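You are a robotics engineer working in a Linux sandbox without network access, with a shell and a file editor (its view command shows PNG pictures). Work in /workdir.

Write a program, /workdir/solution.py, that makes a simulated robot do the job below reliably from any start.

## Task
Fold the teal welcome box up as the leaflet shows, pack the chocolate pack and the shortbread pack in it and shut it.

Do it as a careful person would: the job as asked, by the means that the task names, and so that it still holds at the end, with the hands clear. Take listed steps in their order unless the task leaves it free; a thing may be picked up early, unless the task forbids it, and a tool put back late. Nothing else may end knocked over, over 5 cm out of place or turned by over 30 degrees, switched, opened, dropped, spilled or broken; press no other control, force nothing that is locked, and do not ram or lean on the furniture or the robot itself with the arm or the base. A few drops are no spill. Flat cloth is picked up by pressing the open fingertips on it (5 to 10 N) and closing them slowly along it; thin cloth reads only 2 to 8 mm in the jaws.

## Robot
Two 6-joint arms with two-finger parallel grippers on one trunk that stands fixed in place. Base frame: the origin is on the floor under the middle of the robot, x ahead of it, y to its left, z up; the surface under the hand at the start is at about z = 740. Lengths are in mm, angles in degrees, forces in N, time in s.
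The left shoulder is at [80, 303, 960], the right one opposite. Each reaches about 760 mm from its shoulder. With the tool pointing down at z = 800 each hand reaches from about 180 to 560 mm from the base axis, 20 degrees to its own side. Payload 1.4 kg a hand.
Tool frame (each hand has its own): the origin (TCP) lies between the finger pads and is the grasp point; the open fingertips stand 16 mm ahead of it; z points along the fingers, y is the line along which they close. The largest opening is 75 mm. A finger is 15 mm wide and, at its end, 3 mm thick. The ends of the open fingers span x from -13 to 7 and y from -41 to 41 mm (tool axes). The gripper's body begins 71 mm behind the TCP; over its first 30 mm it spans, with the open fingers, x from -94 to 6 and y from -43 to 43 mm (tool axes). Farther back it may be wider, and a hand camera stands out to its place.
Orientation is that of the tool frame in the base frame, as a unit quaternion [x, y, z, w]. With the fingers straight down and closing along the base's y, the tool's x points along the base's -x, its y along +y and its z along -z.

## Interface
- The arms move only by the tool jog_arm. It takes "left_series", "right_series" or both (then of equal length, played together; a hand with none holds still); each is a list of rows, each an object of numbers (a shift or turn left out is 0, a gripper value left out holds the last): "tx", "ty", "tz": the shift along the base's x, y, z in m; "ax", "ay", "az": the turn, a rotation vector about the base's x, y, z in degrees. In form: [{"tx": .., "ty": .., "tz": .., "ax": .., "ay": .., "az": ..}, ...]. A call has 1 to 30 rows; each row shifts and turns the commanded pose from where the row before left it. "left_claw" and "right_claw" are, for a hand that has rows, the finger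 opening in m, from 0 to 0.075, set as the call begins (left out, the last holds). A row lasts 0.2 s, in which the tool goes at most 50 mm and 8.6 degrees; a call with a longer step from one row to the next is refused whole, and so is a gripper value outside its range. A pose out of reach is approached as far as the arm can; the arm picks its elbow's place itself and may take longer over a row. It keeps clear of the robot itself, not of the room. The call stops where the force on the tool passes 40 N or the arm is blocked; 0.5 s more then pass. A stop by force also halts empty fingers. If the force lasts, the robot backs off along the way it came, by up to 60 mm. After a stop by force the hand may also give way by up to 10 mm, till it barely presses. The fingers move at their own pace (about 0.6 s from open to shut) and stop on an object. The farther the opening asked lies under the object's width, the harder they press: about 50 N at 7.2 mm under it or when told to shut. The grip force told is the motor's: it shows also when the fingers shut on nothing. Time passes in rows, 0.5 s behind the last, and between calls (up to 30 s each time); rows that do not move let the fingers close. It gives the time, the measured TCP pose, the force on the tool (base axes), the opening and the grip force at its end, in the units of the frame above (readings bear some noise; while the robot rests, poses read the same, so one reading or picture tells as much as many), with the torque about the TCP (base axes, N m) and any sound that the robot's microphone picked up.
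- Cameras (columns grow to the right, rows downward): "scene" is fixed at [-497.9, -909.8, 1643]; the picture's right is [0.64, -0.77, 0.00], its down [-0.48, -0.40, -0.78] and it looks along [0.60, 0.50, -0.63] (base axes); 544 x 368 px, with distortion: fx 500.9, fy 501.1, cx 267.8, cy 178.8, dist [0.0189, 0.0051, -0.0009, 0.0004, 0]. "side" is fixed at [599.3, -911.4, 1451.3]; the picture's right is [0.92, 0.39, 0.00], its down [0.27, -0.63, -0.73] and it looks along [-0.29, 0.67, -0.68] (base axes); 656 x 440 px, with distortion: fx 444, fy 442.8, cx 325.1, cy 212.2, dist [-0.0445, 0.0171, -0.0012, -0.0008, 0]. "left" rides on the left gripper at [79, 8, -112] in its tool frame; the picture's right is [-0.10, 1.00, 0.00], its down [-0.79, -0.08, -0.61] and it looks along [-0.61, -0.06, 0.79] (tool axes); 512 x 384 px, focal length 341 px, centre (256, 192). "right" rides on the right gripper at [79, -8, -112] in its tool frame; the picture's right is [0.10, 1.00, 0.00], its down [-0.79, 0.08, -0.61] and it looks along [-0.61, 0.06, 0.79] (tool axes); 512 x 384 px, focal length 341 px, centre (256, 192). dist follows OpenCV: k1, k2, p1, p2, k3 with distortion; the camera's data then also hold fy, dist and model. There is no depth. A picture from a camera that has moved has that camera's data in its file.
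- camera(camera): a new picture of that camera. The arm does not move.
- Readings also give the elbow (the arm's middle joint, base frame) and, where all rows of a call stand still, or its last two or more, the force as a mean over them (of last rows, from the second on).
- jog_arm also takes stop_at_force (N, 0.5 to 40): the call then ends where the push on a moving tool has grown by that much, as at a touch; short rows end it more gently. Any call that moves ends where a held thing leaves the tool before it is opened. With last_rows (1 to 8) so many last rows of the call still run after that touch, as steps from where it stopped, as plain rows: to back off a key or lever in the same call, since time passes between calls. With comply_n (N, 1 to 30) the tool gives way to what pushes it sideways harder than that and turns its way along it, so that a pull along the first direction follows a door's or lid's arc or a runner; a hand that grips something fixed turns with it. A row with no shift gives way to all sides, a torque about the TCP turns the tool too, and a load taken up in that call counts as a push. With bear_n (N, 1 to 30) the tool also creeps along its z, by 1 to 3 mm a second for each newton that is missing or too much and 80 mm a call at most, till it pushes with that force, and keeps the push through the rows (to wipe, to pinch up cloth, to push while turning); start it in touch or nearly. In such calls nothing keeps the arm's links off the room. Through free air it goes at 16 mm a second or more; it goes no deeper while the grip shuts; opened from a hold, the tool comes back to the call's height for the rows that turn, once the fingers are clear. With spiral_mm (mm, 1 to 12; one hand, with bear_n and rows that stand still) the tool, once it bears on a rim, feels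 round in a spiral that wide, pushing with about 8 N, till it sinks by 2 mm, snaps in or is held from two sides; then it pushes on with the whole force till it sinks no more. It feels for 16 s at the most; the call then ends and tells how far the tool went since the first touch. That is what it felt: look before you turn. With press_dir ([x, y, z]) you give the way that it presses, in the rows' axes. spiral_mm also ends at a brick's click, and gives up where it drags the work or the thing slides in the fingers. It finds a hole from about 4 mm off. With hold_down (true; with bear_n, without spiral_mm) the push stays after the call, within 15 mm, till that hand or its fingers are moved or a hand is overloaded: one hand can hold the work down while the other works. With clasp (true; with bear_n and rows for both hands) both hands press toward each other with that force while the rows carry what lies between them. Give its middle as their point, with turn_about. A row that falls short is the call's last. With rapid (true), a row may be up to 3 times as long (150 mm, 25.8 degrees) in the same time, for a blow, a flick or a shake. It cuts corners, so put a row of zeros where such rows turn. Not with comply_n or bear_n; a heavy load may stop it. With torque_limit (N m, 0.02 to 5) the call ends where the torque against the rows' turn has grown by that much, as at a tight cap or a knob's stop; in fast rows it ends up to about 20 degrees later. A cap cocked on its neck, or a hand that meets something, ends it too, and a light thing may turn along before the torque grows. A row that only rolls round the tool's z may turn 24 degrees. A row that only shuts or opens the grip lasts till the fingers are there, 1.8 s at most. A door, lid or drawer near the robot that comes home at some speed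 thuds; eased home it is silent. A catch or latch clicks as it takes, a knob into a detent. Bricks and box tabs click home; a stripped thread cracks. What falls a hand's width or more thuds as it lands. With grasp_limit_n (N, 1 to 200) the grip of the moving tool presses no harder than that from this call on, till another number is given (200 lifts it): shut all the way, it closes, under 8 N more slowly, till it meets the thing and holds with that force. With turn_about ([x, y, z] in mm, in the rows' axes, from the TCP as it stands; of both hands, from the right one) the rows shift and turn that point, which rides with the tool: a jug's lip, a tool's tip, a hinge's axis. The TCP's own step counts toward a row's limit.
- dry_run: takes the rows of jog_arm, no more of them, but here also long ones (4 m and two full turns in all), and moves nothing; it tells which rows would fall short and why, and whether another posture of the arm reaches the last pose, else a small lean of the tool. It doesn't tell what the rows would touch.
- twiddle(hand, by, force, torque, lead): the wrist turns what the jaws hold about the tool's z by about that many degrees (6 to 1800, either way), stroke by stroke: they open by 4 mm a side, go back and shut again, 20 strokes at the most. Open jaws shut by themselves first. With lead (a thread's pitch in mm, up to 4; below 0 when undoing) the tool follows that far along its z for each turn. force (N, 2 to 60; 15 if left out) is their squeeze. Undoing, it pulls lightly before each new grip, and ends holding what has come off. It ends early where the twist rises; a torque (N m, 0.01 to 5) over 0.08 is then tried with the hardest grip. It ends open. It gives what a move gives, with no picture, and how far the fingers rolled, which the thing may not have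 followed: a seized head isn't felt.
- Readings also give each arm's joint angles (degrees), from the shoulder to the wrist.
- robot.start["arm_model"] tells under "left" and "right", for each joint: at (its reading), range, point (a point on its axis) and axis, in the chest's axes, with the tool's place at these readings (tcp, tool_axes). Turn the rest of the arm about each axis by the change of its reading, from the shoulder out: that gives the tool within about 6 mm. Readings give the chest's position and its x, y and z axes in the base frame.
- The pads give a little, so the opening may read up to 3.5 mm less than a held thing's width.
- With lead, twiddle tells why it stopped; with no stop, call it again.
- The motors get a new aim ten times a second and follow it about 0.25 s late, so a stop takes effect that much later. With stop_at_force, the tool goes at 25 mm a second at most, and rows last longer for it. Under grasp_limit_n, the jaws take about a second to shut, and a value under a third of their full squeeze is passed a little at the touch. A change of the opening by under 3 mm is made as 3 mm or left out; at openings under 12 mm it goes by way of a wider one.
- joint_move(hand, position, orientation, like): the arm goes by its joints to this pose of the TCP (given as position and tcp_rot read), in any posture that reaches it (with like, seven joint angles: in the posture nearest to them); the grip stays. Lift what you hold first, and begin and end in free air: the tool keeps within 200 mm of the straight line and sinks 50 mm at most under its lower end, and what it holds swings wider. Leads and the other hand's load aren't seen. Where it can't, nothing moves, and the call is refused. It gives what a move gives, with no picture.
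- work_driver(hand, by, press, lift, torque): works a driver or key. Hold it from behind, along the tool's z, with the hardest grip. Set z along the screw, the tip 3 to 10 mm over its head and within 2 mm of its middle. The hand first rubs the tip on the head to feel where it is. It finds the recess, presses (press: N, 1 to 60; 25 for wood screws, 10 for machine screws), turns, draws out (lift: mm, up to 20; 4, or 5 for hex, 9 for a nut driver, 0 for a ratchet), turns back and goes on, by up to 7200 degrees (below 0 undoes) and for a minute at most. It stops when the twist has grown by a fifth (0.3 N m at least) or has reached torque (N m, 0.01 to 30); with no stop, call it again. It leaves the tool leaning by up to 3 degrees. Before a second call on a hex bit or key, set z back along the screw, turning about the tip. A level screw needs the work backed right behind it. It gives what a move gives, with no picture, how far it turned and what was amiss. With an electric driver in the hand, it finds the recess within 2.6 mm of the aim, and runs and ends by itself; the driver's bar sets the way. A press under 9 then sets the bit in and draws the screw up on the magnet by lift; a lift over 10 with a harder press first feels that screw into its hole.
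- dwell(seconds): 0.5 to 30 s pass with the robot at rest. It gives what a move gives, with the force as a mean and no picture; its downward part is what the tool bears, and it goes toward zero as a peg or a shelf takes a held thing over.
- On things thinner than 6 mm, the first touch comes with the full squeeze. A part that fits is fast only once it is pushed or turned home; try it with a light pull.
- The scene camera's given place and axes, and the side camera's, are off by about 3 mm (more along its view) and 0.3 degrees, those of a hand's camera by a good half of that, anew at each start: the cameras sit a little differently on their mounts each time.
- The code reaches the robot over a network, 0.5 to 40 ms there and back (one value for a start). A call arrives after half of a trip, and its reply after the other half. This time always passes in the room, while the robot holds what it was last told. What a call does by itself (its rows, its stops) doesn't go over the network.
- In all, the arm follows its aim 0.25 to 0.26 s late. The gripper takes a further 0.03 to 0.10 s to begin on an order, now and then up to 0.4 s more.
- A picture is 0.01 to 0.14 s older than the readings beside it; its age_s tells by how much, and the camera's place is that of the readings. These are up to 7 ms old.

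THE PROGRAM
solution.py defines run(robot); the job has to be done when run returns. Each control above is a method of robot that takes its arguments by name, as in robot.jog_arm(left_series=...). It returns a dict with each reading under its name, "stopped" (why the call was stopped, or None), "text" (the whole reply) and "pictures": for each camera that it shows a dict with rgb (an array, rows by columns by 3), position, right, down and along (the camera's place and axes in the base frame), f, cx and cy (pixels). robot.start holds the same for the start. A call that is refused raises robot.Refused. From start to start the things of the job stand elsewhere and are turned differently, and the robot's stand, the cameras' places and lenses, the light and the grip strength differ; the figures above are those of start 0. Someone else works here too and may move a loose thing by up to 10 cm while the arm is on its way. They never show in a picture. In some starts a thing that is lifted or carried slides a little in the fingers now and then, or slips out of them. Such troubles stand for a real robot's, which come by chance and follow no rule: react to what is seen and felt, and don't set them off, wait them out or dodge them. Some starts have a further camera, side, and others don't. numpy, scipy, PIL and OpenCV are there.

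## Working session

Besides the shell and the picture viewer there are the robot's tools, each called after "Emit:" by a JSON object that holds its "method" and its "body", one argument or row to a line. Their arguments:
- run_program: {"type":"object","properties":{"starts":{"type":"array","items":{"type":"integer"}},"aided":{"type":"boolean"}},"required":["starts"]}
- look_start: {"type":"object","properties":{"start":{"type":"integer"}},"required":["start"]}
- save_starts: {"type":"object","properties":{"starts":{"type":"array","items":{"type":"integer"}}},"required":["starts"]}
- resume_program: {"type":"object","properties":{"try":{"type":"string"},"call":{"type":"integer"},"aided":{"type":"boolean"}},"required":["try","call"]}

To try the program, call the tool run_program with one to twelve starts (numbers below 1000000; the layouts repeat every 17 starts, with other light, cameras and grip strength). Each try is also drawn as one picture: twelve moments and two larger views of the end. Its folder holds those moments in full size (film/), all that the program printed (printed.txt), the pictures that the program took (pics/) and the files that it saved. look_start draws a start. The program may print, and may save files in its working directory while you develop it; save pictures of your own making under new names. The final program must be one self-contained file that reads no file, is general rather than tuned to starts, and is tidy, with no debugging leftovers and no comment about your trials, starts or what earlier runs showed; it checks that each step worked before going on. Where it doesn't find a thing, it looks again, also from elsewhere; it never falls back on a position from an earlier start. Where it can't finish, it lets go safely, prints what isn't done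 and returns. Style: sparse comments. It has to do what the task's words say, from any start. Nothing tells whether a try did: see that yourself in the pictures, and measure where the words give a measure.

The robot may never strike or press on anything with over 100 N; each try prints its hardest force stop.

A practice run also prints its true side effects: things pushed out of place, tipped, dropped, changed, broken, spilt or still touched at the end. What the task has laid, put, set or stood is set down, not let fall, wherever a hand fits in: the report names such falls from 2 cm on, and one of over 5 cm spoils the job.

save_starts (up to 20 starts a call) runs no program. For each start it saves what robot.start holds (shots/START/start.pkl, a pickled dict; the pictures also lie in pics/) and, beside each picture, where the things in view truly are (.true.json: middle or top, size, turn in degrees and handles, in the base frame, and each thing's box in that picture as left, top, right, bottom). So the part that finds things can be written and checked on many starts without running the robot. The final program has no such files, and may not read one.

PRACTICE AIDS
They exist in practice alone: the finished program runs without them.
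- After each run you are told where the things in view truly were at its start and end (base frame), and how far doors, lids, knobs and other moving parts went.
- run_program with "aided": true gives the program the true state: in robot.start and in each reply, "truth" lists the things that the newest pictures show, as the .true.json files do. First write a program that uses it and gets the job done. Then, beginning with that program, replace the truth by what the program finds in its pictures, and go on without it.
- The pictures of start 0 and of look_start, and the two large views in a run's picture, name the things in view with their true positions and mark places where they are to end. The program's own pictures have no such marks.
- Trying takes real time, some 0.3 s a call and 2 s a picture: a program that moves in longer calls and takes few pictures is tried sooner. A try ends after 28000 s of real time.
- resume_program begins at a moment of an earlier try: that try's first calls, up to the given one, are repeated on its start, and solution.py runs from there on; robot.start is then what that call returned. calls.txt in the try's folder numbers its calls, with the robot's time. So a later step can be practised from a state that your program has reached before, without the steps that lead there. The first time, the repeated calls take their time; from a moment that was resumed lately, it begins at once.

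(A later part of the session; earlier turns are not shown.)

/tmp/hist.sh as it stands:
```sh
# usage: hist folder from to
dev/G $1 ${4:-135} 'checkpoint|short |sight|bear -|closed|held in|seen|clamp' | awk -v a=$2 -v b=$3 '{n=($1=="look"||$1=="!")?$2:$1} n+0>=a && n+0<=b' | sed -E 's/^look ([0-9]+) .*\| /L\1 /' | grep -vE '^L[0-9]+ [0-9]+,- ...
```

```bash
cd /workdir; ls runs | tail -5; bash /tmp/hist.sh 093_start1732 1203 1400 220 | head -150
```

```text
092_start1723
092_start1725
092_start1726
092_start1732
093_start1732
1203 open the lid again ('right', 1, -60, 60, {'back': 65, 'lid': -12}) ('left', -1, 0, 0, {}) 0.14 401,18 y-172 side+=89 side-=89 fear+=90 fear-=90 bear+=86 bear-=86 front=89 top=87 inner=92 back=51 lid=52 flap=43 wing+
1207 shut tip [ 6.8 -78.4 24.8] w 8.8 37.4 402,15 y-172 
1208 TROUBLE the right hand has no free way to [301. -30. 960.] 404,11 y-173 
1215 review [ 90. 117. 83. 165. 46. 55. -6.] [89.4 84.8 96.9] 404,11 y-173 top=86
1217 review [148. 221. 232. 351. 33. 106. 18.] [89.3 84. 96. ] 404,11 y-173 
1221 review [198. 196. 1. -72. -77. 55. 61. 54.] [51. 50.8 41.8] 404,11 y-173 
1223 review [333. 327. -38. -53. -36. 139. 154. 150.] [47.5 52.2 47.7] 404,11 y-173 
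1225 review [ 487. 476. -33. -121. -108. 167. 168. 186.] [49.6 51.8 42.8] 404,11 y-173 
1233 open the lid again ('right', 1, -60, 60, {'back': 65, 'lid': -12}) ('left', -1, 0, 0, {}) 0.17 404,11 y-173 
1237 shut tip [ 5.2 -77. 24.5] w 8.8 36.9 404,9 y-173 inner=95
1238 TROUBLE the right hand has no free way to [302. -41. 962.] 407,7 y-173 
1245 review [ 36. 103. 113. 93. 31. 0. 50.] [65.3 60.9 49.1] 407,7 y-173 top=84
1247 review [141. 308. 319. 309. 138. 114. 157.] [88.8 59.1 47.3] 407,7 y-173 
1249 review [265. 407. 446. 456. 202. 162. 178.] [90.3 84. 96. ] 407,7 y-173 
1253 review [265. 265. 255. 60. 12. 108. 108. 109.] [49.7 51.4 41.9] 407,7 y-173 
1255 review [400. 399. 184. -6. -64. 125. 150. 153.] [48.7 52.4 42.5] 407,7 y-173 
1257 review [ 501. 497. 266. -86. -159. 98. 121. 122.] [49.9 50.8 44.8] 407,7 y-173 
1265 move the box ('left', -1, 15, -30, {'place': array([400. , 10. , 3.3])}) None 0.85 407,7 y-173 
1269 shut tip [-92. -26.3 26.5] w 2.1 52.4 409,7 y-173 back=49
1270 stage 1 tip [-81.5 -36.4 27.5] w 2.1 399,10 y-170 
1275 open the lid again ('right', 1, -60, 40, {'back': 50, 'lid': -12}) ('left', -1, -15, 0, {}) 0.21 399,10 y-170 
1278 shut tip [ 6.1 -79. 25.9] w 8.8 36.8 399,11 y-170 inner=97
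1283 shut tip [ 54.4 103.8 271.7] w 0.0 39.1 402,8 y-171 
1292 review [239. 239. 174. 47. -28. 87. 100. 89.] [49.4 51.1 42. ] 399,9 y-170 top=81
1294 review [404. 406. 317. 79. -12. 140. 175. 159.] [49.6 50.8 30. ] 399,9 y-170 
1296 review [639. 656. 460. 141. 38. 186. 296. 281.] [48.9 51.5 41.9] 399,9 y-170 
1306 open the lid again ('right', 1, -60, 40, {'back': 50, 'lid': -12}) ('left', -1, 0, 0, {}) 0.19 399,9 y-170 
1310 shut tip [ 5.2 -80. 24.1] w 8.8 37.7 399,9 y-170 inner=100
1311 TROUBLE the right hand has no free way to [320. -50. 962.] 403,3 y-171 
1318 review [ 98. 125. 127. 189. 76. 64. 81.] [89.4 84. 96. ] 403,3 y-171 
1320 review [222. 304. 303. 402. 248. 176. 122.] [89.4 84.4 96.5] 403,3 y-171 
1324 review [116. 119. 53. -26. -40. -17. 49. 38.] [48. 52.3 40.8] 403,3 y-171 
1326 review [243. 246. 163. -39. -83. -56. 47. 45.] [48.5 51.8 39.1] 403,3 y-171 
1328 review [ 391. 396. 163. -127. -137. -71. 53. 82.] [50.4 49.5 42.9] 403,3 y-171 
1336 press the inner wall down (30, 55) None 0.04 403,3 y-171 
1341 down 8 tip [ 64.6 -78.3 11.9] w 33.8 0.1 [ 2.9 -0.6 10.6] heard: click, click 403,3 y-171 inner=98
1343 down 20 tip [ 65. -76.5 9.4] w 33.6 0.0 [-2. 3.1 20.5] heard: click, click 403,3 y-171 top=85 inner=95
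1345 down 30 tip [ 68.3 -77.7 4.4] w 33.6 0.1 [-1. 5.2 28.6] heard: click, click 403,2 y-171 top=89 inner=92
1348 off tip [ 60.5 -75.3 131. ] w 46.0 403,2 y-171 
1350 open the lid again ('right', 1, -60, 40, {'back': 50, 'lid': -12}) ('left', -1, -15, 0, {}) 0.26 403,2 y-171 
1353 shut tip [ 4.6 -78.8 27. ] w 8.8 37.0 403,0 y-171 lid=51
1357 shut tip [ 37.8 67.9 205.1] w 2.1 51.7 405,-2 y-171 lid=55 flap=39
1358 stage 1 tip [ 37.5 245.7 156. ] w 2.1 405,-3 y-171 bear+=84 bear-=80 lid=33 flap=31
1360 stage 2 tip [ 37.5 210.9 180.2] w 2.1 405,-4 y-171 lid=43 flap=28
1367 review [-59. -63. 121. 189. 138. -15. 50. 52.] [25.1 35.1 43.4] 400,-2 y-170 top=84 inner=95 flap=42
1369 review [-56. -57. 171. 416. 242. 42. 225. 187.] [17.8 42.6 41.2] 400,-2 y-170 
1375 arranged [0. 0. 0. 0. 0. 0. 0. 0. 0. 0. 0. 0. 0. 0. 0. 0. 0. 0. 0. 0. 0. 0. 0. 0.] 400,-2 y-170 
1375 TROUBLE no hand can take hold of the flap 400,-2 y-170 
1385 review [117. 156. 118. 193. 98. 96. 36.] [90. 84. 96.] 400,-2 y-170 back=18
1387 review [204. 273. 235. 385. 180. 180. 92.] [90.2 85.8 98. ] 400,-2 y-170 
1391 review [ 90. 97. 88. 33. 13. 95. 103. 93.] [94.3 85.7 96. ] 400,-2 y-170 
1393 review [242. 274. 257. 198. -6. 81. 146. 140.] [18.9 41.7 42.1] 400,-2 y-170 
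1395 review [271. 305. 311. 227. -36. 91. 141. 196.] [19.3 41. 44. ] 400,-2 y-170 
```

```bash
cd /workdir/dev; wc -l *.py; cat shut.py
```

```text
    23 a1.py
    13 a10.py
    16 a11.py
    16 a12.py
    24 a2.py
    28 a3.py
    26 a4.py
    24 a5.py
    17 a6.py
    25 a7.py
    12 a8.py
    10 a9.py
   307 arm.py
   125 box.py
    68 box0.py
    44 e1.py
    47 e2.py
    22 e3.py
    17 ears.py
    25 f1.py
   520 folds.py
   181 front.py
    43 geo.py
    72 harness.py
   213 job.py
    24 k0.py
    92 kin.py
    84 lid.py
    96 lift.py
   170 main.py
    46 mock.py
    14 o1.py
    12 o2.py
     7 o3.py
    16 off.py
    97 old_box.py
    98 old_ears6.py
   171 old_folds.py
   208 old_folds2.py
   361 old_folds3.py
   374 old_folds4.py
   309 old_folds5.py
   379 old_folds6.py
   125 old_front6.py
   307 old_see.py
   116 old_shut1.py
   186 packs.py
   112 plan.py
    81 pry.py
    49 rect.py
   415 see.py
     8 sheet.py
   154 shut.py
    28 t1.py
    17 t2.py
   124 table.py
    11 tr.py
    30 vt.py
    23 vt2.py
    29 x0.py
    39 x1.py
    14 x10.py
     9 x11.py
    10 x12.py
     8 x13.py
     8 x14.py
    16 x15.py
    11 x16.py
     7 x17.py
    17 x18.py
    28 x2.py
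     5 x20.py
     5 x21.py
     3 x22.py
    43 x3.py
    47 x4.py
    20 x5.py
    20 x6.py
    13 x7.py
    33 x8.py
    21 x9.py
    33 xb.py
     5 xx.py
  6706 total
from lid import *


class Pin(Hold):
    """Shut fingertips on top of the front wall, leaning away from the lid's way."""
    within = 1.3

    def __init__(self, cell, x, turn, lean, spin):
        ahead = cell.belief.place[2] / RAD + 90 + turn
        self.hand, self.push, self.options = 'left', -14 * UP, (x, turn, lean, spin)
        self.R = leaning(ahead, lean, ahead + spin)
        self.tip = lowest_corner(self.R, (-3, 3))
        self.p = cell.spot(x, -74.5, 52.2) - self.R @ self.tip
        self.path = self.p[None]
        self.cost = abs(turn) / 100 + abs(x) / 100 + lean / 100


class Shut:
    """The open jaws over the lid's end. One fingertip pushes the lid, whose angle counts from the table behind the box;
    near the end the other hooks the flap in."""
    hand, wide, narrow, reach, bent = 'right', 75.0, 64.0, 120.0, 114.0

    def __init__(self, cell, flip, side, x):
        self.state, self.flip, self.side, self.x, self.options = cell.belief.state, flip, side, x, (flip, side, x)
        self.rest, self.flap = cell.belief.angle('lid'), cell.belief.angle('flap')
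        self.start = cell.belief.angle('back') + self.rest
        self.across, self.back = cell.way(1, 0), cell.way(0, 1)
        self.cost = abs(side) / 150 + abs(x) / 100

    def face(self, name, angle, y, flap=0.0, upright=90.0):
        """A point on the outer face of the lid or the flap, and the way into that face."""
        back = min(angle - self.rest, upright)
        R, t = panel_frame(shaped(self.state, {'back': back, 'lid': angle - back, 'flap': flap}), name)
        return R @ [self.x, y, -HALF] + t, R[:, 2]

    def pose(self, point, jaws, width):
        """The pushing fingertip at a point, with the other one lying from it along jaws."""
        R = rot(jaws * self.side * RAD) @ frame(np.cross(self.across, jaws), self.flip * jaws)
        return point - R @ [lowest_corner(R, [0])[0] * bool(self.side), -self.flip * width / 2, 16], R

    def push(self, angle, width, gap=0.0, force=0.0, reach=reach):
        lean = np.interp(angle, (90, 150, 180), (35, 16, 10))
        point, way = self.face('lid', angle, 130.6 + reach)
        gap += (153 - reach) * max(np.tan((90 - lean - angle) * RAD), 0) if angle < 90 else 0
        return (*self.pose(point - gap * way, rot(-self.across * lean * RAD) @ -self.back, width), force * way)

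    def hook(self, angle, flap):
        tip, _ = self.face('flap', angle, 283.7 + np.interp(angle, (152, 168), (30, 25)), flap, 86)
        end, down = self.face('lid', angle, 283.7, 0, 86)
        depth = (tip - end) @ down
        point = tip - depth * down + np.cross(self.across, down) * np.sqrt(self.narrow ** 2 - depth ** 2)
        return (*self.pose(point, unit(tip - point), self.narrow), min(max(flap - self.flap, 0) / 16, 4) * self.back - 1.5 * UP)

    def outline(self, shared=False):
        angles = (140,) if shared else np.linspace(self.start, 140, 5)
        return [(*self.push(angle, self.wide)[:2], self.wide, 0 * UP) for angle in angles] + [
            (*pose[:2], self.narrow, pose[2]) for pose in (self.hook(152, self.bent), self.hook(168, self.bent - 4), self.push(180, self.narrow, 0, 6))]


class Closer(Lid):
    def hook_flap(self, shut):
        """Draw the flap in, and lower the lid till the flap's edge is behind the front wall."""
        arm, lead, tip = self.arms[shut.hand], np.zeros(3), np.array([0, shut.flip * shut.narrow / 2, 16])
        steps = [(152, flap) for flap in np.linspace(shut.flap, shut.bent, 4)] + [(158, shut.bent - 2), (163, shut.bent - 4), (169, shut.bent - 6)]
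        for a, b in zip(steps, steps[1:]):
            poses = [shut.hook(*stage) for stage in np.linspace(a, b, 3)[1:]]
            for _ in range(4):
                with suppress(Slip):
                    self.follow({shut.hand: [(p + lead, R, force) for p, R, force in poses]}, rest=0, point=tip)
                (p, R, _), (at, axes) = poses[-1], arm.pose()
                short = p + R @ tip - at - axes @ tip
                lead = np.clip(lead + 0.7 * short, -25, [25, 25, 5])
                lead -= shut.back * min(lead @ shut.back + 5, 0)
                self.note('hook', 'left', np.round(b), self.in_box(p + R @ tip), self.in_box(at + axes @ tip))
                if b[1] < 100 or short @ shut.back < 3 and (b[0] < 169 or short[2] > -4):
                    break
                poses = poses[-1:]
        return short[2] > -9

    def let_up(self, shut, pin, why):
        with suppress(Slip):
            self.grip(shut.hand, shut.wide)
        self.follow({shut.hand: [shut.push(angle, shut.wide, 4) for angle in range(152, 108, -4)]})
        p, R = self.target(shut.hand)
        self.go(shut.hand, p - 70 * R[:, 2], R, 12)
        self.unhold(pin)
        raise Trouble(why)

    def close(self):
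        for hand in ('right', 'left'):
            self.park(OTHER[hand])
            self.locate(hand)
        shut, pin = self.plan('shut the lid', lambda: [
            Shut(self, flip, side, x) for flip in (1, -1) for side in range(-30, 31, 15) for x in (-12, 12)], LID, lambda: self.choose([
                Pin(self, x, turn, lean, spin) for x in (-20, 20) for turn in range(-30, 31, 15) for lean in (52, 60) for spin in (90, 270)], NAMES), 8)
        hand, arm = shut.hand, self.arms[shut.hand]
        self.note('pinned', pin.hand, self.in_box(self.arms[pin.hand].pose()[0] + self.arms[pin.hand].pose()[1] @ pin.tip))
        p, R, _ = shut.push(shut.start, shut.wide, 14)
        self.travel(hand, p - 70 * R[:, 2], R, shut.wide)
        self.go(hand, p, R, 12)
        self.follow({hand: [shut.push(angle, shut.wide, 0, 1.0 * (angle > 90)) for angle in np.arange(shut.start, 145, 2)]})
        self.follow({hand: [shut.push(angle, shut.narrow, 0, 1) for angle in (146, 149, 152)]}, {hand: shut.narrow})
        self.wait(6)
        self.note('narrow', hand)
        save(self, 'half')
        if self.arms[pin.hand].pose()[0][2] < pin.p[2] - 14:
            self.let_up(shut, pin, 'the fingers have slipped off the front wall')
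        if arm.pose()[0][2] > self.target(hand)[0][2] + 15:
            self.let_up(shut, pin, 'the lid does not come down')
        if not self.hook_flap(shut):
            self.let_up(shut, pin, 'the flap does not go in')
        with suppress(Slip):
            self.go(hand, *shut.push(172, shut.narrow, reach=95)[:2], 8, 4, force=-2.5 * UP)
        self.note('unhooked', hand)
        self.follow({pin.hand: [(pin.p, pin.R, share * pin.push) for share in (0.6, 0.3, 0)]}, point=pin.tip)
        self.go(pin.hand, pin.p - 55 * pin.R[:, 2] + 4 * UP, pin.R, 10)
        for force in (3, 5, 8):
            self.follow({hand: [shut.push(180, shut.narrow, 0, force, 95)] * 2})
            self.note(f'home {force}', hand, arm.force)
        self.wait(12)
        self.follow({hand: [shut.push(180, shut.narrow, gap, 3 * (gap < 0), 95) for gap in (-1, 0, 15, 40, 70, 100, 140)]})
        self.note('free', hand)
        self.wait(6)
        self.belief.assume(shaped(self.belief.state, {'back': 52, 'lid': 50}))
        self.park(pin.hand)
        self.review_lid(hand)

    def reopen(self):
        """Take the set out of the lid's crease, with which the wings would catch on the back ears."""
        hand = self.work('open the lid again', lambda: [
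            Grip(self, 'flap', 'right', flip, lean, shift, 20, [({}, 0, 0), ({'back': back, 'lid': -12}, 0, 9), ({'lid': 0}, 0, 0)], abs(lean) / 200)
            for flip in (1, -1) for lean in range(-75, 76, 15) for shift in (0, 40, 60) for back in (50, 65)], LID, self.steadying)
        self.review_lid(hand)
        if self.swing() < 75:
            self.lift_lid()

    def press_lid(self):
        """Press a lid down whose flap is already behind the front wall."""
        for hand in SIGN:
            for hold in self.presses(hand, [[self.spot(x, -30, 53)] for x in (0, -25, 25)], 8, (0, 20), NAMES)[:1]:
                self.park(OTHER[hand])
                self.hold(hold)
                self.wait(12)
                self.unhold(hold)
                self.belief.assume(shaped(self.belief.state, {'back': 52, 'lid': 50}))
                return self.review_lid(hand)
        raise Trouble('no hand can press the lid')

    def review_lid(self, hand):
        """See how far the lid stands open."""
        self.belief.loosen(6, 2, 3)
        self.review(hand, ['back', 'lid', 'flap'], [(52, 50, 58), (52, 50, 30), (48, 25, 60), (36, 0, 60), (3, 0, 60), (90, 62, 58), (90, 76, 96), (90, 89, 90)])
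        for name in ('back', 'lid', 'flap') if self.swing() < 160 else ('lid',):
            self.check(hand, name, 8)
```

```bash
cd /workdir/dev; cat build.sh; cat kin.py arm.py box.py
```

```text
#!/bin/bash
# usage: build.sh files...
cd /workdir/dev
cat kin.py arm.py box.py see.py table.py plan.py job.py folds.py ears.py front.py lid.py shut.py packs.py main.py "$@" | grep -vE '^from (kin|arm|box|see|job|plan|folds|ears|front|lid|packs|shut|table|main) import \*' > ../solution.py
python3 -m py_compile ../solution.py && rm -rf ../__pycache__
import numpy as np
import cv2
from scipy.spatial.transform import Rotation as Rot

TABLE = 740.0
SIGN = {'left': 1.0, 'right': -1.0}
Q_LO = np.radians([-148, -88, -88, -88, -88, -118])
Q_HI = np.radians([148, 118, 85, 88, 88, 118])
TOOL0 = np.array([[0, 0, 1], [0, 1, 0], [-1, 0, 0.0]])
DOWN = np.diag([-1.0, 1, -1])


def rx(a):
    c, s = np.cos(a), np.sin(a)
    return np.array([[1, 0, 0], [0, c, -s], [0, s, c]])


def ry(a):
    c, s = np.cos(a), np.sin(a)
    return np.array([[c, 0, s], [0, 1, 0], [-s, 0, c]])


def rz(a):
    c, s = np.cos(a), np.sin(a)
    return np.array([[c, -s, 0], [s, c, 0], [0, 0, 1]])


def rot(v):
    return cv2.Rodrigues(np.asarray(v, float))[0]


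def rotvec(R):
    return Rot.from_matrix(R).as_rotvec()


def unit(v):
    v = np.asarray(v, float)
    return v / np.linalg.norm(v)


def chain(hand, q):
    """Joint origins, joint axes and the tool pose for six joint angles."""
    p0 = np.array([60.0, 300 * SIGN[hand], 960])
    R0 = rz(q[0])
    p1 = p0 + 20 * R0[:, 0]
    R1 = R0 @ ry(q[1])
    p2 = p1 + 264 * R1[:, 2]
    R2 = R1 @ ry(q[2])
    p3 = p2 + R2 @ [245, 0, 60]
    R3 = R2 @ ry(q[3])
    p4 = p3 + 74 * R3[:, 0]
    R4 = R3 @ rz(q[4])
    R5 = R4 @ rx(q[5])
    axes = np.array([R0[:, 2], R0[:, 1], R0[:, 1], R0[:, 1], R3[:, 2], R4[:, 0]])
    return np.array([p0, p1, p2, p3, p4, p4]), axes, p4 + R5 @ [166.3, 0, -44], R5 @ TOOL0


def fk(hand, q):
    return chain(hand, q)[2:]


def ik(hand, p, R):
    """Joint angles for a tool pose, and the least distance to a joint limit in radians."""
    w = p - 44 * R[:, 0] - 166.3 * R[:, 2] - [60, 300 * SIGN[hand], 960]
    q0 = np.arctan2(w[1], w[0])
    B = rz(q0).T
    w, M = B @ w, B @ R @ TOOL0.T
    q4 = np.arcsin(np.clip(M[1, 0], -1, 1))
    pitch = np.arctan2(-M[2, 0], M[0, 0])
    if pitch < -np.pi / 2:
        pitch += 2 * np.pi
    N = (ry(pitch) @ rz(q4)).T @ M
    q5 = np.arctan2(N[2, 1], N[1, 1])
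    x, z = w[0] - 20 - 74 * np.cos(pitch), w[2] + 74 * np.sin(pitch)
    a, b, d = 264.0, np.hypot(245, 60), np.hypot(x, z)
    bend = np.arccos(np.clip((d * d - a * a - b * b) / (2 * a * b), -1, 1))
    q1 = np.arctan2(x, z) - np.arctan2(b * np.sin(bend), a + b * np.cos(bend))
    q2 = bend - np.arctan2(245, 60)
    q = np.array([q0, q1, q2, pitch - q1 - q2, q4, q5])
    margin = min((q - Q_LO).min(), (Q_HI - q).min(), (a + b - 4 - d) / 100)
    return q, margin


def read_pose(reply, hand):
    return (np.array(reply[hand + '_position'], float),
            Rot.from_quat(reply[hand + '_tcp_rot']).as_matrix())


def read_joints(reply, hand):
    j = np.radians(reply[hand + '_joint angles'])
    s = SIGN[hand]
    return np.array([-s * j[0], j[1], j[3] - np.pi / 2, j[4], s * (j[5] - np.pi / 2), -s * j[6]])
from kin import *
from contextlib import suppress
from functools import lru_cache

# ---------------------------------------------------------------- arms

RAD = np.pi / 180
UP = np.array([0, 0, 1.0])
# Calibration: joint zeros, base shift, base tilt, sag, backlash, link lengths, camera shift and turn.
CAL_MEAN = np.r_[np.zeros(11), np.array([0.05, 0, 0.5, 0.5]) * RAD, np.full(6, -0.1 * RAD), np.zeros(10)]
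CAL_SD = np.r_[np.array([2, 1.5, 1.5, 3.5, 3.5, 3.5]) * RAD, 10, 10, 10, 0.5 * RAD, 0.5 * RAD,
               np.array([0.12, 0.12, 0.6, 0.6]) * RAD, np.full(6, 0.08 * RAD), 1.5, 1.5, 1.5, 1.5,
               1.2, 1.2, 1.2, np.full(3, 0.2 * RAD)]
STIFF = np.array([80, 80, 80, 10, 10, 10.0])
# How far each joint trails its command: by friction, by friction under load, at rest, and by sag under load.
TRAIL_MEAN = np.array([[0.45, 1.55, 0.9, 1.15, 1.2, 0.8], [0, 0.3, 0, 0, 0, 0], [0, -0.2, 0.3, -0.15, 0, 0], [0] * 6]).T * RAD
TRAIL_SD = np.array([[0.15, 0.3, 0.25, 0.3, 0.3, 0.25], [0.01, 0.2, 0.05, 0.1, 0.05, 0.05],
                     [0.05, 0.5, 0.6, 0.3, 0.1, 0.1], [0.01, 0.3, 0.2, 0.3, 0.15, 0.15]]).T * RAD
LOAD_MID, LOAD_SPAN = np.array([0, 7.5, 4.6, 0.3, 0, 0]), np.array([1, 4, 1, 0.6, 0.4, 0.4])


JITTER = np.array([0.08, 0.1, 0.2, 0.12, 0.1, 0.1]) * RAD
JOINT_SETS = [np.array([k >> j & 1 for j in range(6)], bool) for k in range(1, 64)]


def gravity(hand, q):
    return joint_loads(hand, tuple(q))


@lru_cache(8)
def joint_loads(hand, q):
    o, axes, _, R = chain(hand, q)
    centres = np.array([(o[1] + o[2]) / 2, (o[2] + o[3]) / 2, (o[3] + o[4]) / 2,
                        o[4] + 20 * R[:, 2], o[4] + 75 * R[:, 2]])
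    weight = np.array([14.4, 9.6, 4.6, 3.9, 6.9]) / 1000
    lever = [weight[max(j - 1, 0):] @ (centres[max(j - 1, 0):] - o[j]) for j in range(6)]
    return np.array([a[1] * m[0] - a[0] * m[1] for a, m in zip(axes, lever)])


def jacobian(hand, q, point=(0, 0, 0)):
    o, axes, p, R = chain(hand, q)
    return np.vstack([np.cross(axes, p + R @ point - o).T, axes.T])


def real_fk(hand, q, cal, way=0.0):
    """The true tool pose at the motor readings q, the joints having last moved in the sense of way."""
    load = gravity(hand, q)
    q = q + cal[:6] + cal[15:21] * way
    q[1:5] += cal[11:15] * load[1:5]
    R = rx(cal[9]) @ ry(cal[10]) @ rz(q[0])
    p = np.array([60, 300 * SIGN[hand], 960]) + cal[6:9] + 20 * R[:, 0]
    R = R @ ry(q[1])
    p = p + (264 + cal[21]) * R[:, 2]
    R = R @ ry(q[2])
    p = p + R @ [245 + cal[22], 0, 60]
    R = R @ ry(q[3])
    p = p + (74 + cal[23]) * R[:, 0]
    R = R @ rz(q[4]) @ rx(q[5])
    return p + R @ [166.3 + cal[24], 0, -44], R @ TOOL0


def finger_points(width, side):
    """Convex pieces of one finger, in the tool frame."""
    levels = [(16, -5, 3), (0, -20, 6.5), (-40, -57, 20), (-58, -94, 27), (-72, -94, 27)]
    rings = [[(x, side * (width / 2 + y), z) for x in (6.5, x0) for y in (0, thick)] for z, x0, thick in levels]
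    return [np.array(a + b, float) for a, b in zip(rings, rings[1:])]


def cuboid(lo, hi):
    return np.array([(x, y, z) for x in (lo[0], hi[0]) for y in (lo[1], hi[1]) for z in (lo[2], hi[2])], float)


def hand_pieces(width):
    half = max(45, width / 2 + 27)
    return finger_points(width, 1) + finger_points(width, -1) + [
        cuboid((-94, -half, -101), (7, half, -60)), cuboid((-80, -32, -200), (-13, 32, -101)),
        cuboid((-15, -14, -131), (75, 14, -117)), cuboid((72, -24, -142), (106, 24, -106))]


def arm_links(hand, q):
    """The ends of the links and of the wrist's motor, all about 42 mm in radius."""
    o, axes, _, _ = chain(hand, q)
    knee = o[2] + rz(q[0]) @ ry(q[1] + q[2]) @ [55, 0, 58]
    return np.array([(o[1], o[2]), (o[2], knee), (knee, o[3]), (o[3], o[4]), (o[4], o[4] + 76 * axes[4])])


def arm_spine(hand, q):
    return np.vstack([np.linspace(a, b, int(np.linalg.norm(b - a) / 36) + 2)[1:] for a, b in arm_links(hand, q)])


class Arm:
    def __init__(self, hand, start):
        self.hand = hand
        self.cal = CAL_MEAN.copy()
        self.trail, self.trail_var = TRAIL_MEAN.copy(), np.array([np.diag(sd ** 2) for sd in TRAIL_SD])
        self.cmd = read_pose(start, hand)
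        self.synced = True
        self.read(start)
        self.aim, self.push = self.q.copy(), np.zeros(6)
        p, R = self.cmd
        cam = start['pictures'][hand]
        self.mount = (R.T @ (cam['position'] - p), R.T @ camera_axes(cam))

    def read(self, reply):
        self.q = ik(self.hand, *read_pose(reply, self.hand))[0]
        self.width, self.grip = reply[self.hand + '_width'], reply[self.hand + '_grip_force']
        self.force = np.array(reply[self.hand + '_wrist_force'])
        self.behind = ik(self.hand, *self.cmd)[0] - self.q
        lag, sag = self.band(self.q)
        self.way = np.clip((self.behind - sag) / (0.3 * lag), -1, 1)

    def band(self, q):
        """Half the width and the middle of the band of commands that leave each joint standing at q."""
        load = (gravity(self.hand, q) - LOAD_MID) / LOAD_SPAN
        return self.trail[:, 0] + self.trail[:, 1] * load, self.trail[:, 2] + self.trail[:, 3] * load

    def learn(self, moved):
        """Refine the bands after a free move that ended with these joint steps."""
        load = (gravity(self.hand, self.q) - LOAD_MID) / LOAD_SPAN
        for j in np.flatnonzero(np.abs(moved) > 0.7 * RAD):
            h = np.array([self.push[j], self.push[j] * load[j], 1, load[j]])
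            gain = self.trail_var[j] @ h / (h @ self.trail_var[j] @ h + (0.25 * RAD) ** 2)
            self.trail[j] += gain * np.clip(self.behind[j] - h @ self.trail[j], -RAD, RAD)
            self.trail_var[j] += np.diag([1, 0, 4, 0]) * (0.02 * RAD) ** 2 - np.outer(gain, h @ self.trail_var[j])

    def pose(self):
        return real_fk(self.hand, self.q, self.cal, self.way)

    def camera(self, cal):
        p, R = real_fk(self.hand, self.q, cal, self.way)
        return p + R @ (self.mount[0] + cal[25:28]), R @ rot(cal[28:31]) @ self.mount[1]

    def solve(self, p, R):
        """Motor angles that bring the true tool to this pose, and their margin."""
        pn, Rn = np.array(p, float), R
        for _ in range(4):
            q = ik(self.hand, pn, Rn)[0]
            pt, Rt = real_fk(self.hand, q, self.cal)
            pn, Rn = pn + p - pt, R @ Rt.T @ Rn
        return ik(self.hand, pn, Rn)

    def strain(self, q, force, point=(0, 0, 16)):
        """How far the joints' commands must lead for a push, kept short of what counts as a blocked arm."""
        lead = jacobian(self.hand, q, point)[:3].T @ force / 1000 / STIFF
        far = np.linalg.norm(jacobian(self.hand, q)[:3] @ lead)
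        return lead / max(1, far / 108, (far - 2.6 * np.linalg.norm(force)) / 55)

    def command(self, q, force=None, point=(0, 0, 16)):
        """The command that leads the joints to q against their friction, with a push of the tool's point on top."""
        self.push = np.clip(self.push + (q - self.aim) / (0.08 * RAD), -1, 1)
        self.aim = q
        strain = np.zeros(6)
        if force is not None:
            strain = self.strain(q, force, point)
            if force[2] < -2:
                self.push[1] = 1
        lag, sag = self.band(q)
        return np.clip(q + strain + lag * self.push + sag, Q_LO + 0.02, Q_HI - 0.02)

    def row(self, q):
        p, R = fk(self.hand, q)
        step = np.r_[(p - self.cmd[0]) / 1000, np.degrees(rotvec(R @ self.cmd[1].T))]
        self.cmd = (p, R)
        return step


def claw_value(width):
    return float(np.clip(width, 0, 75)) / 1000


def camera_axes(cam):
    return Rot.from_matrix(np.c_[cam['right'], cam['down'], cam['along']]).as_matrix()


def between(a, b, t):
    return a[0] + (np.asarray(b[0], float) - a[0]) * t, rot(rotvec(b[1] @ a[1].T) * t) @ a[1]


def line(a, b, step=25.0, turn=5.0):
    """Poses from a (left out) to b, at most step mm and turn degrees apart."""
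    n = max(np.linalg.norm(np.subtract(b[0], a[0])) / step, np.linalg.norm(rotvec(b[1] @ a[1].T)) / RAD / turn, 1)
    n = int(np.ceil(n))
    return [between(a, b, (k + 1) / n) for k in range(n)]


def ramp(a, b, step):
    """Values from a (left out) to b, at most step apart."""
    return np.linspace(a, b, int(abs(b - a) / step) + 2)[1:]


class Trouble(Exception):
    pass


class Slip(Trouble):
    pass


class Rig:
    """Both arms, moved by true tool poses."""

    def __init__(self, robot):
        self.robot = robot
        self.arms = {h: Arm(h, robot.start) for h in SIGN}
        self.heard = ''

    def take(self, reply):
        for arm in self.arms.values():
            if arm.hand + '_position' in reply:
                arm.read(reply)
            if reply.get('stopped'):
                arm.synced = False
        self.heard += ' '.join(s for s in reply['text'].split('\n') if 'heard' in s)
        if reply.get('stopped'):
            raise (Slip if 'left the tool' in reply['stopped'] else Trouble)(reply['stopped'].split(';')[0])
        return reply

    def sync(self, arm):
        p, R = fk(arm.hand, arm.q)
        arm.cmd, arm.synced = (p, R), True
        arm.aim, arm.push = arm.q.copy(), np.zeros(6)
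        with suppress(self.robot.Refused):
            self.take(self.robot.joint_move(hand=arm.hand, position=p.tolist(), orientation=Rot.from_matrix(R).as_quat().tolist()))

    def play(self, commands, claws=None, rest=1, **options):
        """Send joint commands, a list for each hand; those of two hands are played together."""
        n = max(len(c) for c in commands.values())
        steps = {h: [] for h in commands}
        for k in range(n):
            new = {h: self.arms[h].row(c[min(k, len(c) - 1)]) for h, c in commands.items()}
            parts = int(np.ceil(max(max(np.linalg.norm(s[:3]) / 0.048, np.linalg.norm(s[3:]) / 8.4, 1e-9)
                                    for s in new.values())))
            for h, s in new.items():
                steps[h] += [s / parts] * parts
        for h in steps:
            steps[h] += [np.zeros(6)] * rest
        for k in range(0, len(next(iter(steps.values()))), 30):
            args = {h + '_series': [dict(zip(('tx', 'ty', 'tz', 'ax', 'ay', 'az'), map(float, s))) for s in rows[k:k + 30]]
                    for h, rows in steps.items()}
            args.update({h + '_claw': claw_value(w) for h, w in (claws or {}).items()})
            reply = self.take(self.robot.jog_arm(**args, **options))
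            if 'out of reach' in reply['text']:
                for h in commands:
                    self.arms[h].synced = False
                return False
        return True

    def follow(self, paths, claws=None, force=None, rest=1, point=(0, 0, 16), **options):
        """Lead the hands through true poses, one each row."""
        commands = {}
        for h, path in paths.items():
            arm = self.arms[h]
            if not arm.synced:
                self.sync(arm)
            commands[h] = [arm.command(arm.solve(*pose[:2])[0], pose[2] if len(pose) > 2 else (force or {}).get(h), point)
                           for pose in path]
        return self.play(commands, claws, rest, **options)

    def target(self, hand):
        arm = self.arms[hand]
        return real_fk(hand, arm.aim if arm.synced else arm.q, arm.cal)

    def go(self, hand, p, R, step=25.0, turn=5.0, claw=None, force=None, rest=1, **options):
        return self.follow({hand: line(self.target(hand), (p, R), step, turn)}, None if claw is None else {hand: claw},
                           {hand: force}, rest, **options)

    def grip(self, hand, width, rows=3, **options):
        return self.take(self.robot.jog_arm(**{hand + '_series': [{'tx': 0.0}] * rows, hand + '_claw': claw_value(width)}, **options))

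    def land(self, hand, p, R, point, rise=12.0, within=1.8, care=np.diag([1.0, 1, 0])):
        """Set a point of the hand down, and again with a correction while the readings put it beside its place."""
        shift = np.zeros(3)
        for k in range(5):
            self.go(hand, p + shift + rise * UP, R, 12, rest=0)
            self.go(hand, p + shift - 3 * UP, R, 5)
            at, axes = self.arms[hand].pose()
            error = care @ (p + R @ point - at - axes @ point)
            if np.linalg.norm(error) < within + 0.3 * k:
                break
            shift += 0.85 * error
        return error

    def settle(self, hand, p, R, within=1.0, tries=5, point=(0, 0, 16), lever=25):
        """Bring a point of a free hand to its place by the readings, with the joints that answer best."""
        arm = self.arms[hand]
        goal = p + R @ point
        for k in range(tries + 1):
            at, axes = arm.pose()
            error = np.r_[goal - at - axes @ point, lever * rotvec(R @ axes.T)]
            if np.linalg.norm(error) < within or k == tries:
                return np.linalg.norm(error)
            J = jacobian(hand, arm.q, point) * np.repeat([1, lever], 3)[:, None]
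            lag, sag = arm.band(arm.q)
            taut = (arm.behind - sag) / lag
            reach = np.linalg.norm(J[:3], axis=0)
            best = (np.inf, None)
            for use in JOINT_SETS:
                step = np.zeros(6)
                step[use] = np.linalg.solve(J[:, use].T @ J[:, use] + 100 * np.eye(use.sum()), J[:, use].T @ error)
                doubt = JITTER * reach * np.where(taut * np.sign(step) > 0.6, 1, 1.6) * use
                cost = ((J @ step - error) ** 2).sum() + (doubt ** 2).sum()
                best = min(best, (cost, step), key=lambda b: b[0])
            step, now = best[1], arm.q + arm.behind
            fresh = arm.q + step + sag + 0.9 * lag * np.sign(step)
            nudge = np.where(taut * np.sign(step) > 0.8, now + step, fresh)
            arm.aim, arm.push = arm.q + step, np.where(step != 0, np.sign(step), np.clip(taut, -1, 1))
            self.play({hand: [np.where(step != 0, nudge, now)]})
from arm import *

# ---------------------------------------------------------------- the box

HALF = 1.5
FLOOR = TABLE + HALF


def mirrored(points):
    return [(-x, y) for x, y in points][::-1]


def make_panels():
    """Name: parent, a point of the crease, the crease's axis, outline on the flat blank (x right, y to the lid)."""
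    def both(half):
        return half + mirrored(half)
    panels = {
        'base': (None, None, None, both([(91.5, -81.5), (91.5, 81.5)])),
        'front': ('base', (0, -81.5), (-1, 0), both([(93.5, -130.7), (93.5, -81.5)])),
        'top': ('front', (0, -130.7), (-1, 0), both([(88.5, -137.4), (88.5, -130.7)])),
        'inner': ('top', (0, -137.4), (-1, 0),
                  both([(34, -185.5), (35, -188.6), (66, -188.6), (67, -185.5), (86, -185.5), (88.5, -137.4)])),
        'back': ('base', (0, 81.5), (1, 0), both([(91, 81.5), (91, 130.6)])),
        'lid': ('back', (0, 130.6), (1, 0), both([(87.2, 130.6), (87.2, 283.7)])),
        'flap': ('lid', (0, 283.7), (1, 0), both([(82.3, 283.7), (71, 324.5)]))}
    halves = {
        'side': ('base', (91.5, 0), (0, -1), [(91.5, -78.3), (140.7, -78.3), (140.7, 78.3), (91.5, 78.3)]),
        'front ear': ('side', (0, -78.3), (-1, 0), [(95, -139), (129, -139), (138.7, -118.2), (138.7, -78.3), (95, -78.3)]),
        'back ear': ('side', (0, 78.3), (1, 0), [(95, 78.3), (138.7, 78.3), (138.7, 114), (129, 135), (95, 135)]),
        'wing': ('lid', (87.2, 0), (0, -1),
                 [(87.2, 137.3), (99.6, 141), (110.2, 152), (120.4, 168), (128, 182), (128, 262), (87.2, 277.3)])}
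    for sign, mark in ((1, '+'), (-1, '-')):
        for name, (parent, at, axis, outline) in halves.items():
            panels[name + mark] = (parent + mark if parent == 'side' else parent, (sign * at[0], at[1]),
                                   (axis[0], sign * axis[1]), outline if sign > 0 else mirrored(outline))
    return panels


PANELS = make_panels()
NAMES = list(PANELS)
CREASES = NAMES[1:]
OUTLINES = [np.array([(x, y, 0.0) for x, y in PANELS[n][3]]) for n in NAMES]
MOVED_BY = np.zeros((len(NAMES), len(CREASES)), bool)
for _k, _name in enumerate(CREASES):
    MOVED_BY[_k + 1] = MOVED_BY[NAMES.index(PANELS[_name][0])]
    MOVED_BY[_k + 1, _k] = True
CREASE_AT, CREASE_AXIS = (np.array([(*PANELS[name][k], 0.0) for name in CREASES]) for k in (1, 2))


def panel_frames(place, angles):
    """Rotation and shift of each panel from the flat blank to the room; place is x, y and yaw."""
    Rs, ts = [rz(place[2])], [np.array([place[0], place[1], FLOOR])]
    for name, angle in zip(CREASES, angles):
        parent, at, axis, _ = PANELS[name]
        k, at = NAMES.index(parent), np.array([*at, 0.0])
        turn = rot(np.array([*axis, 0.0]) * angle)
        Rs.append(Rs[k] @ turn)
        ts.append(ts[k] + Rs[k] @ (at - turn @ at))
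    return np.array(Rs), np.array(ts)


def panel_frame(state, name):
    """One panel's frame. A state is the place, the creases' angles, and how far the box is rolled over its back edge."""
    parent, at, axis, _ = PANELS[name]
    if parent is None:
        turn, edge = rx(-state[-1]), np.array([0, 82.0, 0])
        return rz(state[2]) @ turn, rz(state[2]) @ (edge - turn @ edge) + [state[0], state[1], FLOOR]
    (R, t), at = panel_frame(state, parent), np.array([*at, 0.0])
    turn = rot(np.array([*axis, 0.0]) * state[3 + CREASES.index(name)])
    return R @ turn, t + R @ (at - turn @ at)


def shaped(state, shape):
    """A state with other angles (degrees, by crease) or another place."""
    state = state.copy()
    for name, value in shape.items():
        if name == 'place':
            state[:3] = value
        else:
            state[3 + (CREASES + ['roll']).index(name)] = value * RAD
    return state


def edge_samples(step=5.0):
    """Points on the panels' edges: panel, point, outward normal, and the crease that the edge lies on or -1."""
    out = []
    for k, outline in enumerate(OUTLINES):
        for a, b in zip(outline, np.roll(outline, -1, 0)):
            length = np.linalg.norm(b - a)
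            along = (b - a) / length
            normal = np.array([along[1], -along[0], 0])
            crease = -1
            for c, name in enumerate(CREASES):
                parent, at, axis, _ = PANELS[name]
                on_line = all(abs((e[0] - at[0]) * axis[1] - (e[1] - at[1]) * axis[0]) < 0.01 for e in (a, b))
                if on_line and NAMES[k] in (name, parent):
                    crease = c
            if length > 11:
                out += [(k, a + along * t, normal, crease) for t in np.linspace(3, length - 3, int(length / step))]
    return [np.array(column) for column in zip(*out)]


EDGE_PANEL, EDGE_POINT, EDGE_NORMAL, EDGE_CREASE = edge_samples()
FINE = 4
BLANK = np.full((560 * FINE, 320 * FINE), -1, np.int16)
for _k, _outline in enumerate(OUTLINES):
    cv2.fillPoly(BLANK, [np.int32(np.round((_outline[:, :2] + [160, 210]) * FINE * 16))], _k, shift=4)


def cast(origin, rays, Rs, ts):
    """The panel that each ray from one point meets first (or -1), and whether it meets a teal face or a cut edge."""
    o = np.float32(np.einsum('ki,kij->kj', origin - ts, Rs))
    d = np.float32(Rs.transpose(0, 2, 1) @ rays.T)
    d[:, 2] = np.where(np.abs(d[:, 2]) < 1e-6, 1e-6, d[:, 2])
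    own = np.arange(len(NAMES))[:, None]
    best, face = np.full(d[:, 0].shape, np.inf, np.float32), None
    for level in (-1, 0, 1):
        s = (level * HALF * np.sign(d[:, 2]) - o[:, 2:]) / d[:, 2]
        cell = cv2.remap(BLANK, *(np.clip(o[:, j:j + 1] + (160, 210)[j] + s * d[:, j], -9, 600) * FINE for j in (0, 1)),
                         cv2.INTER_NEAREST, borderValue=-1)
        face = cell >= 0 if face is None else face
        best = np.where((cell == own) & (s > 0), np.minimum(best, s), best)
    first, each = best.argmin(0), np.arange(len(rays))
    met = np.isfinite(best[first, each])
    return np.where(met, first, -1), met & face[first, each]
```

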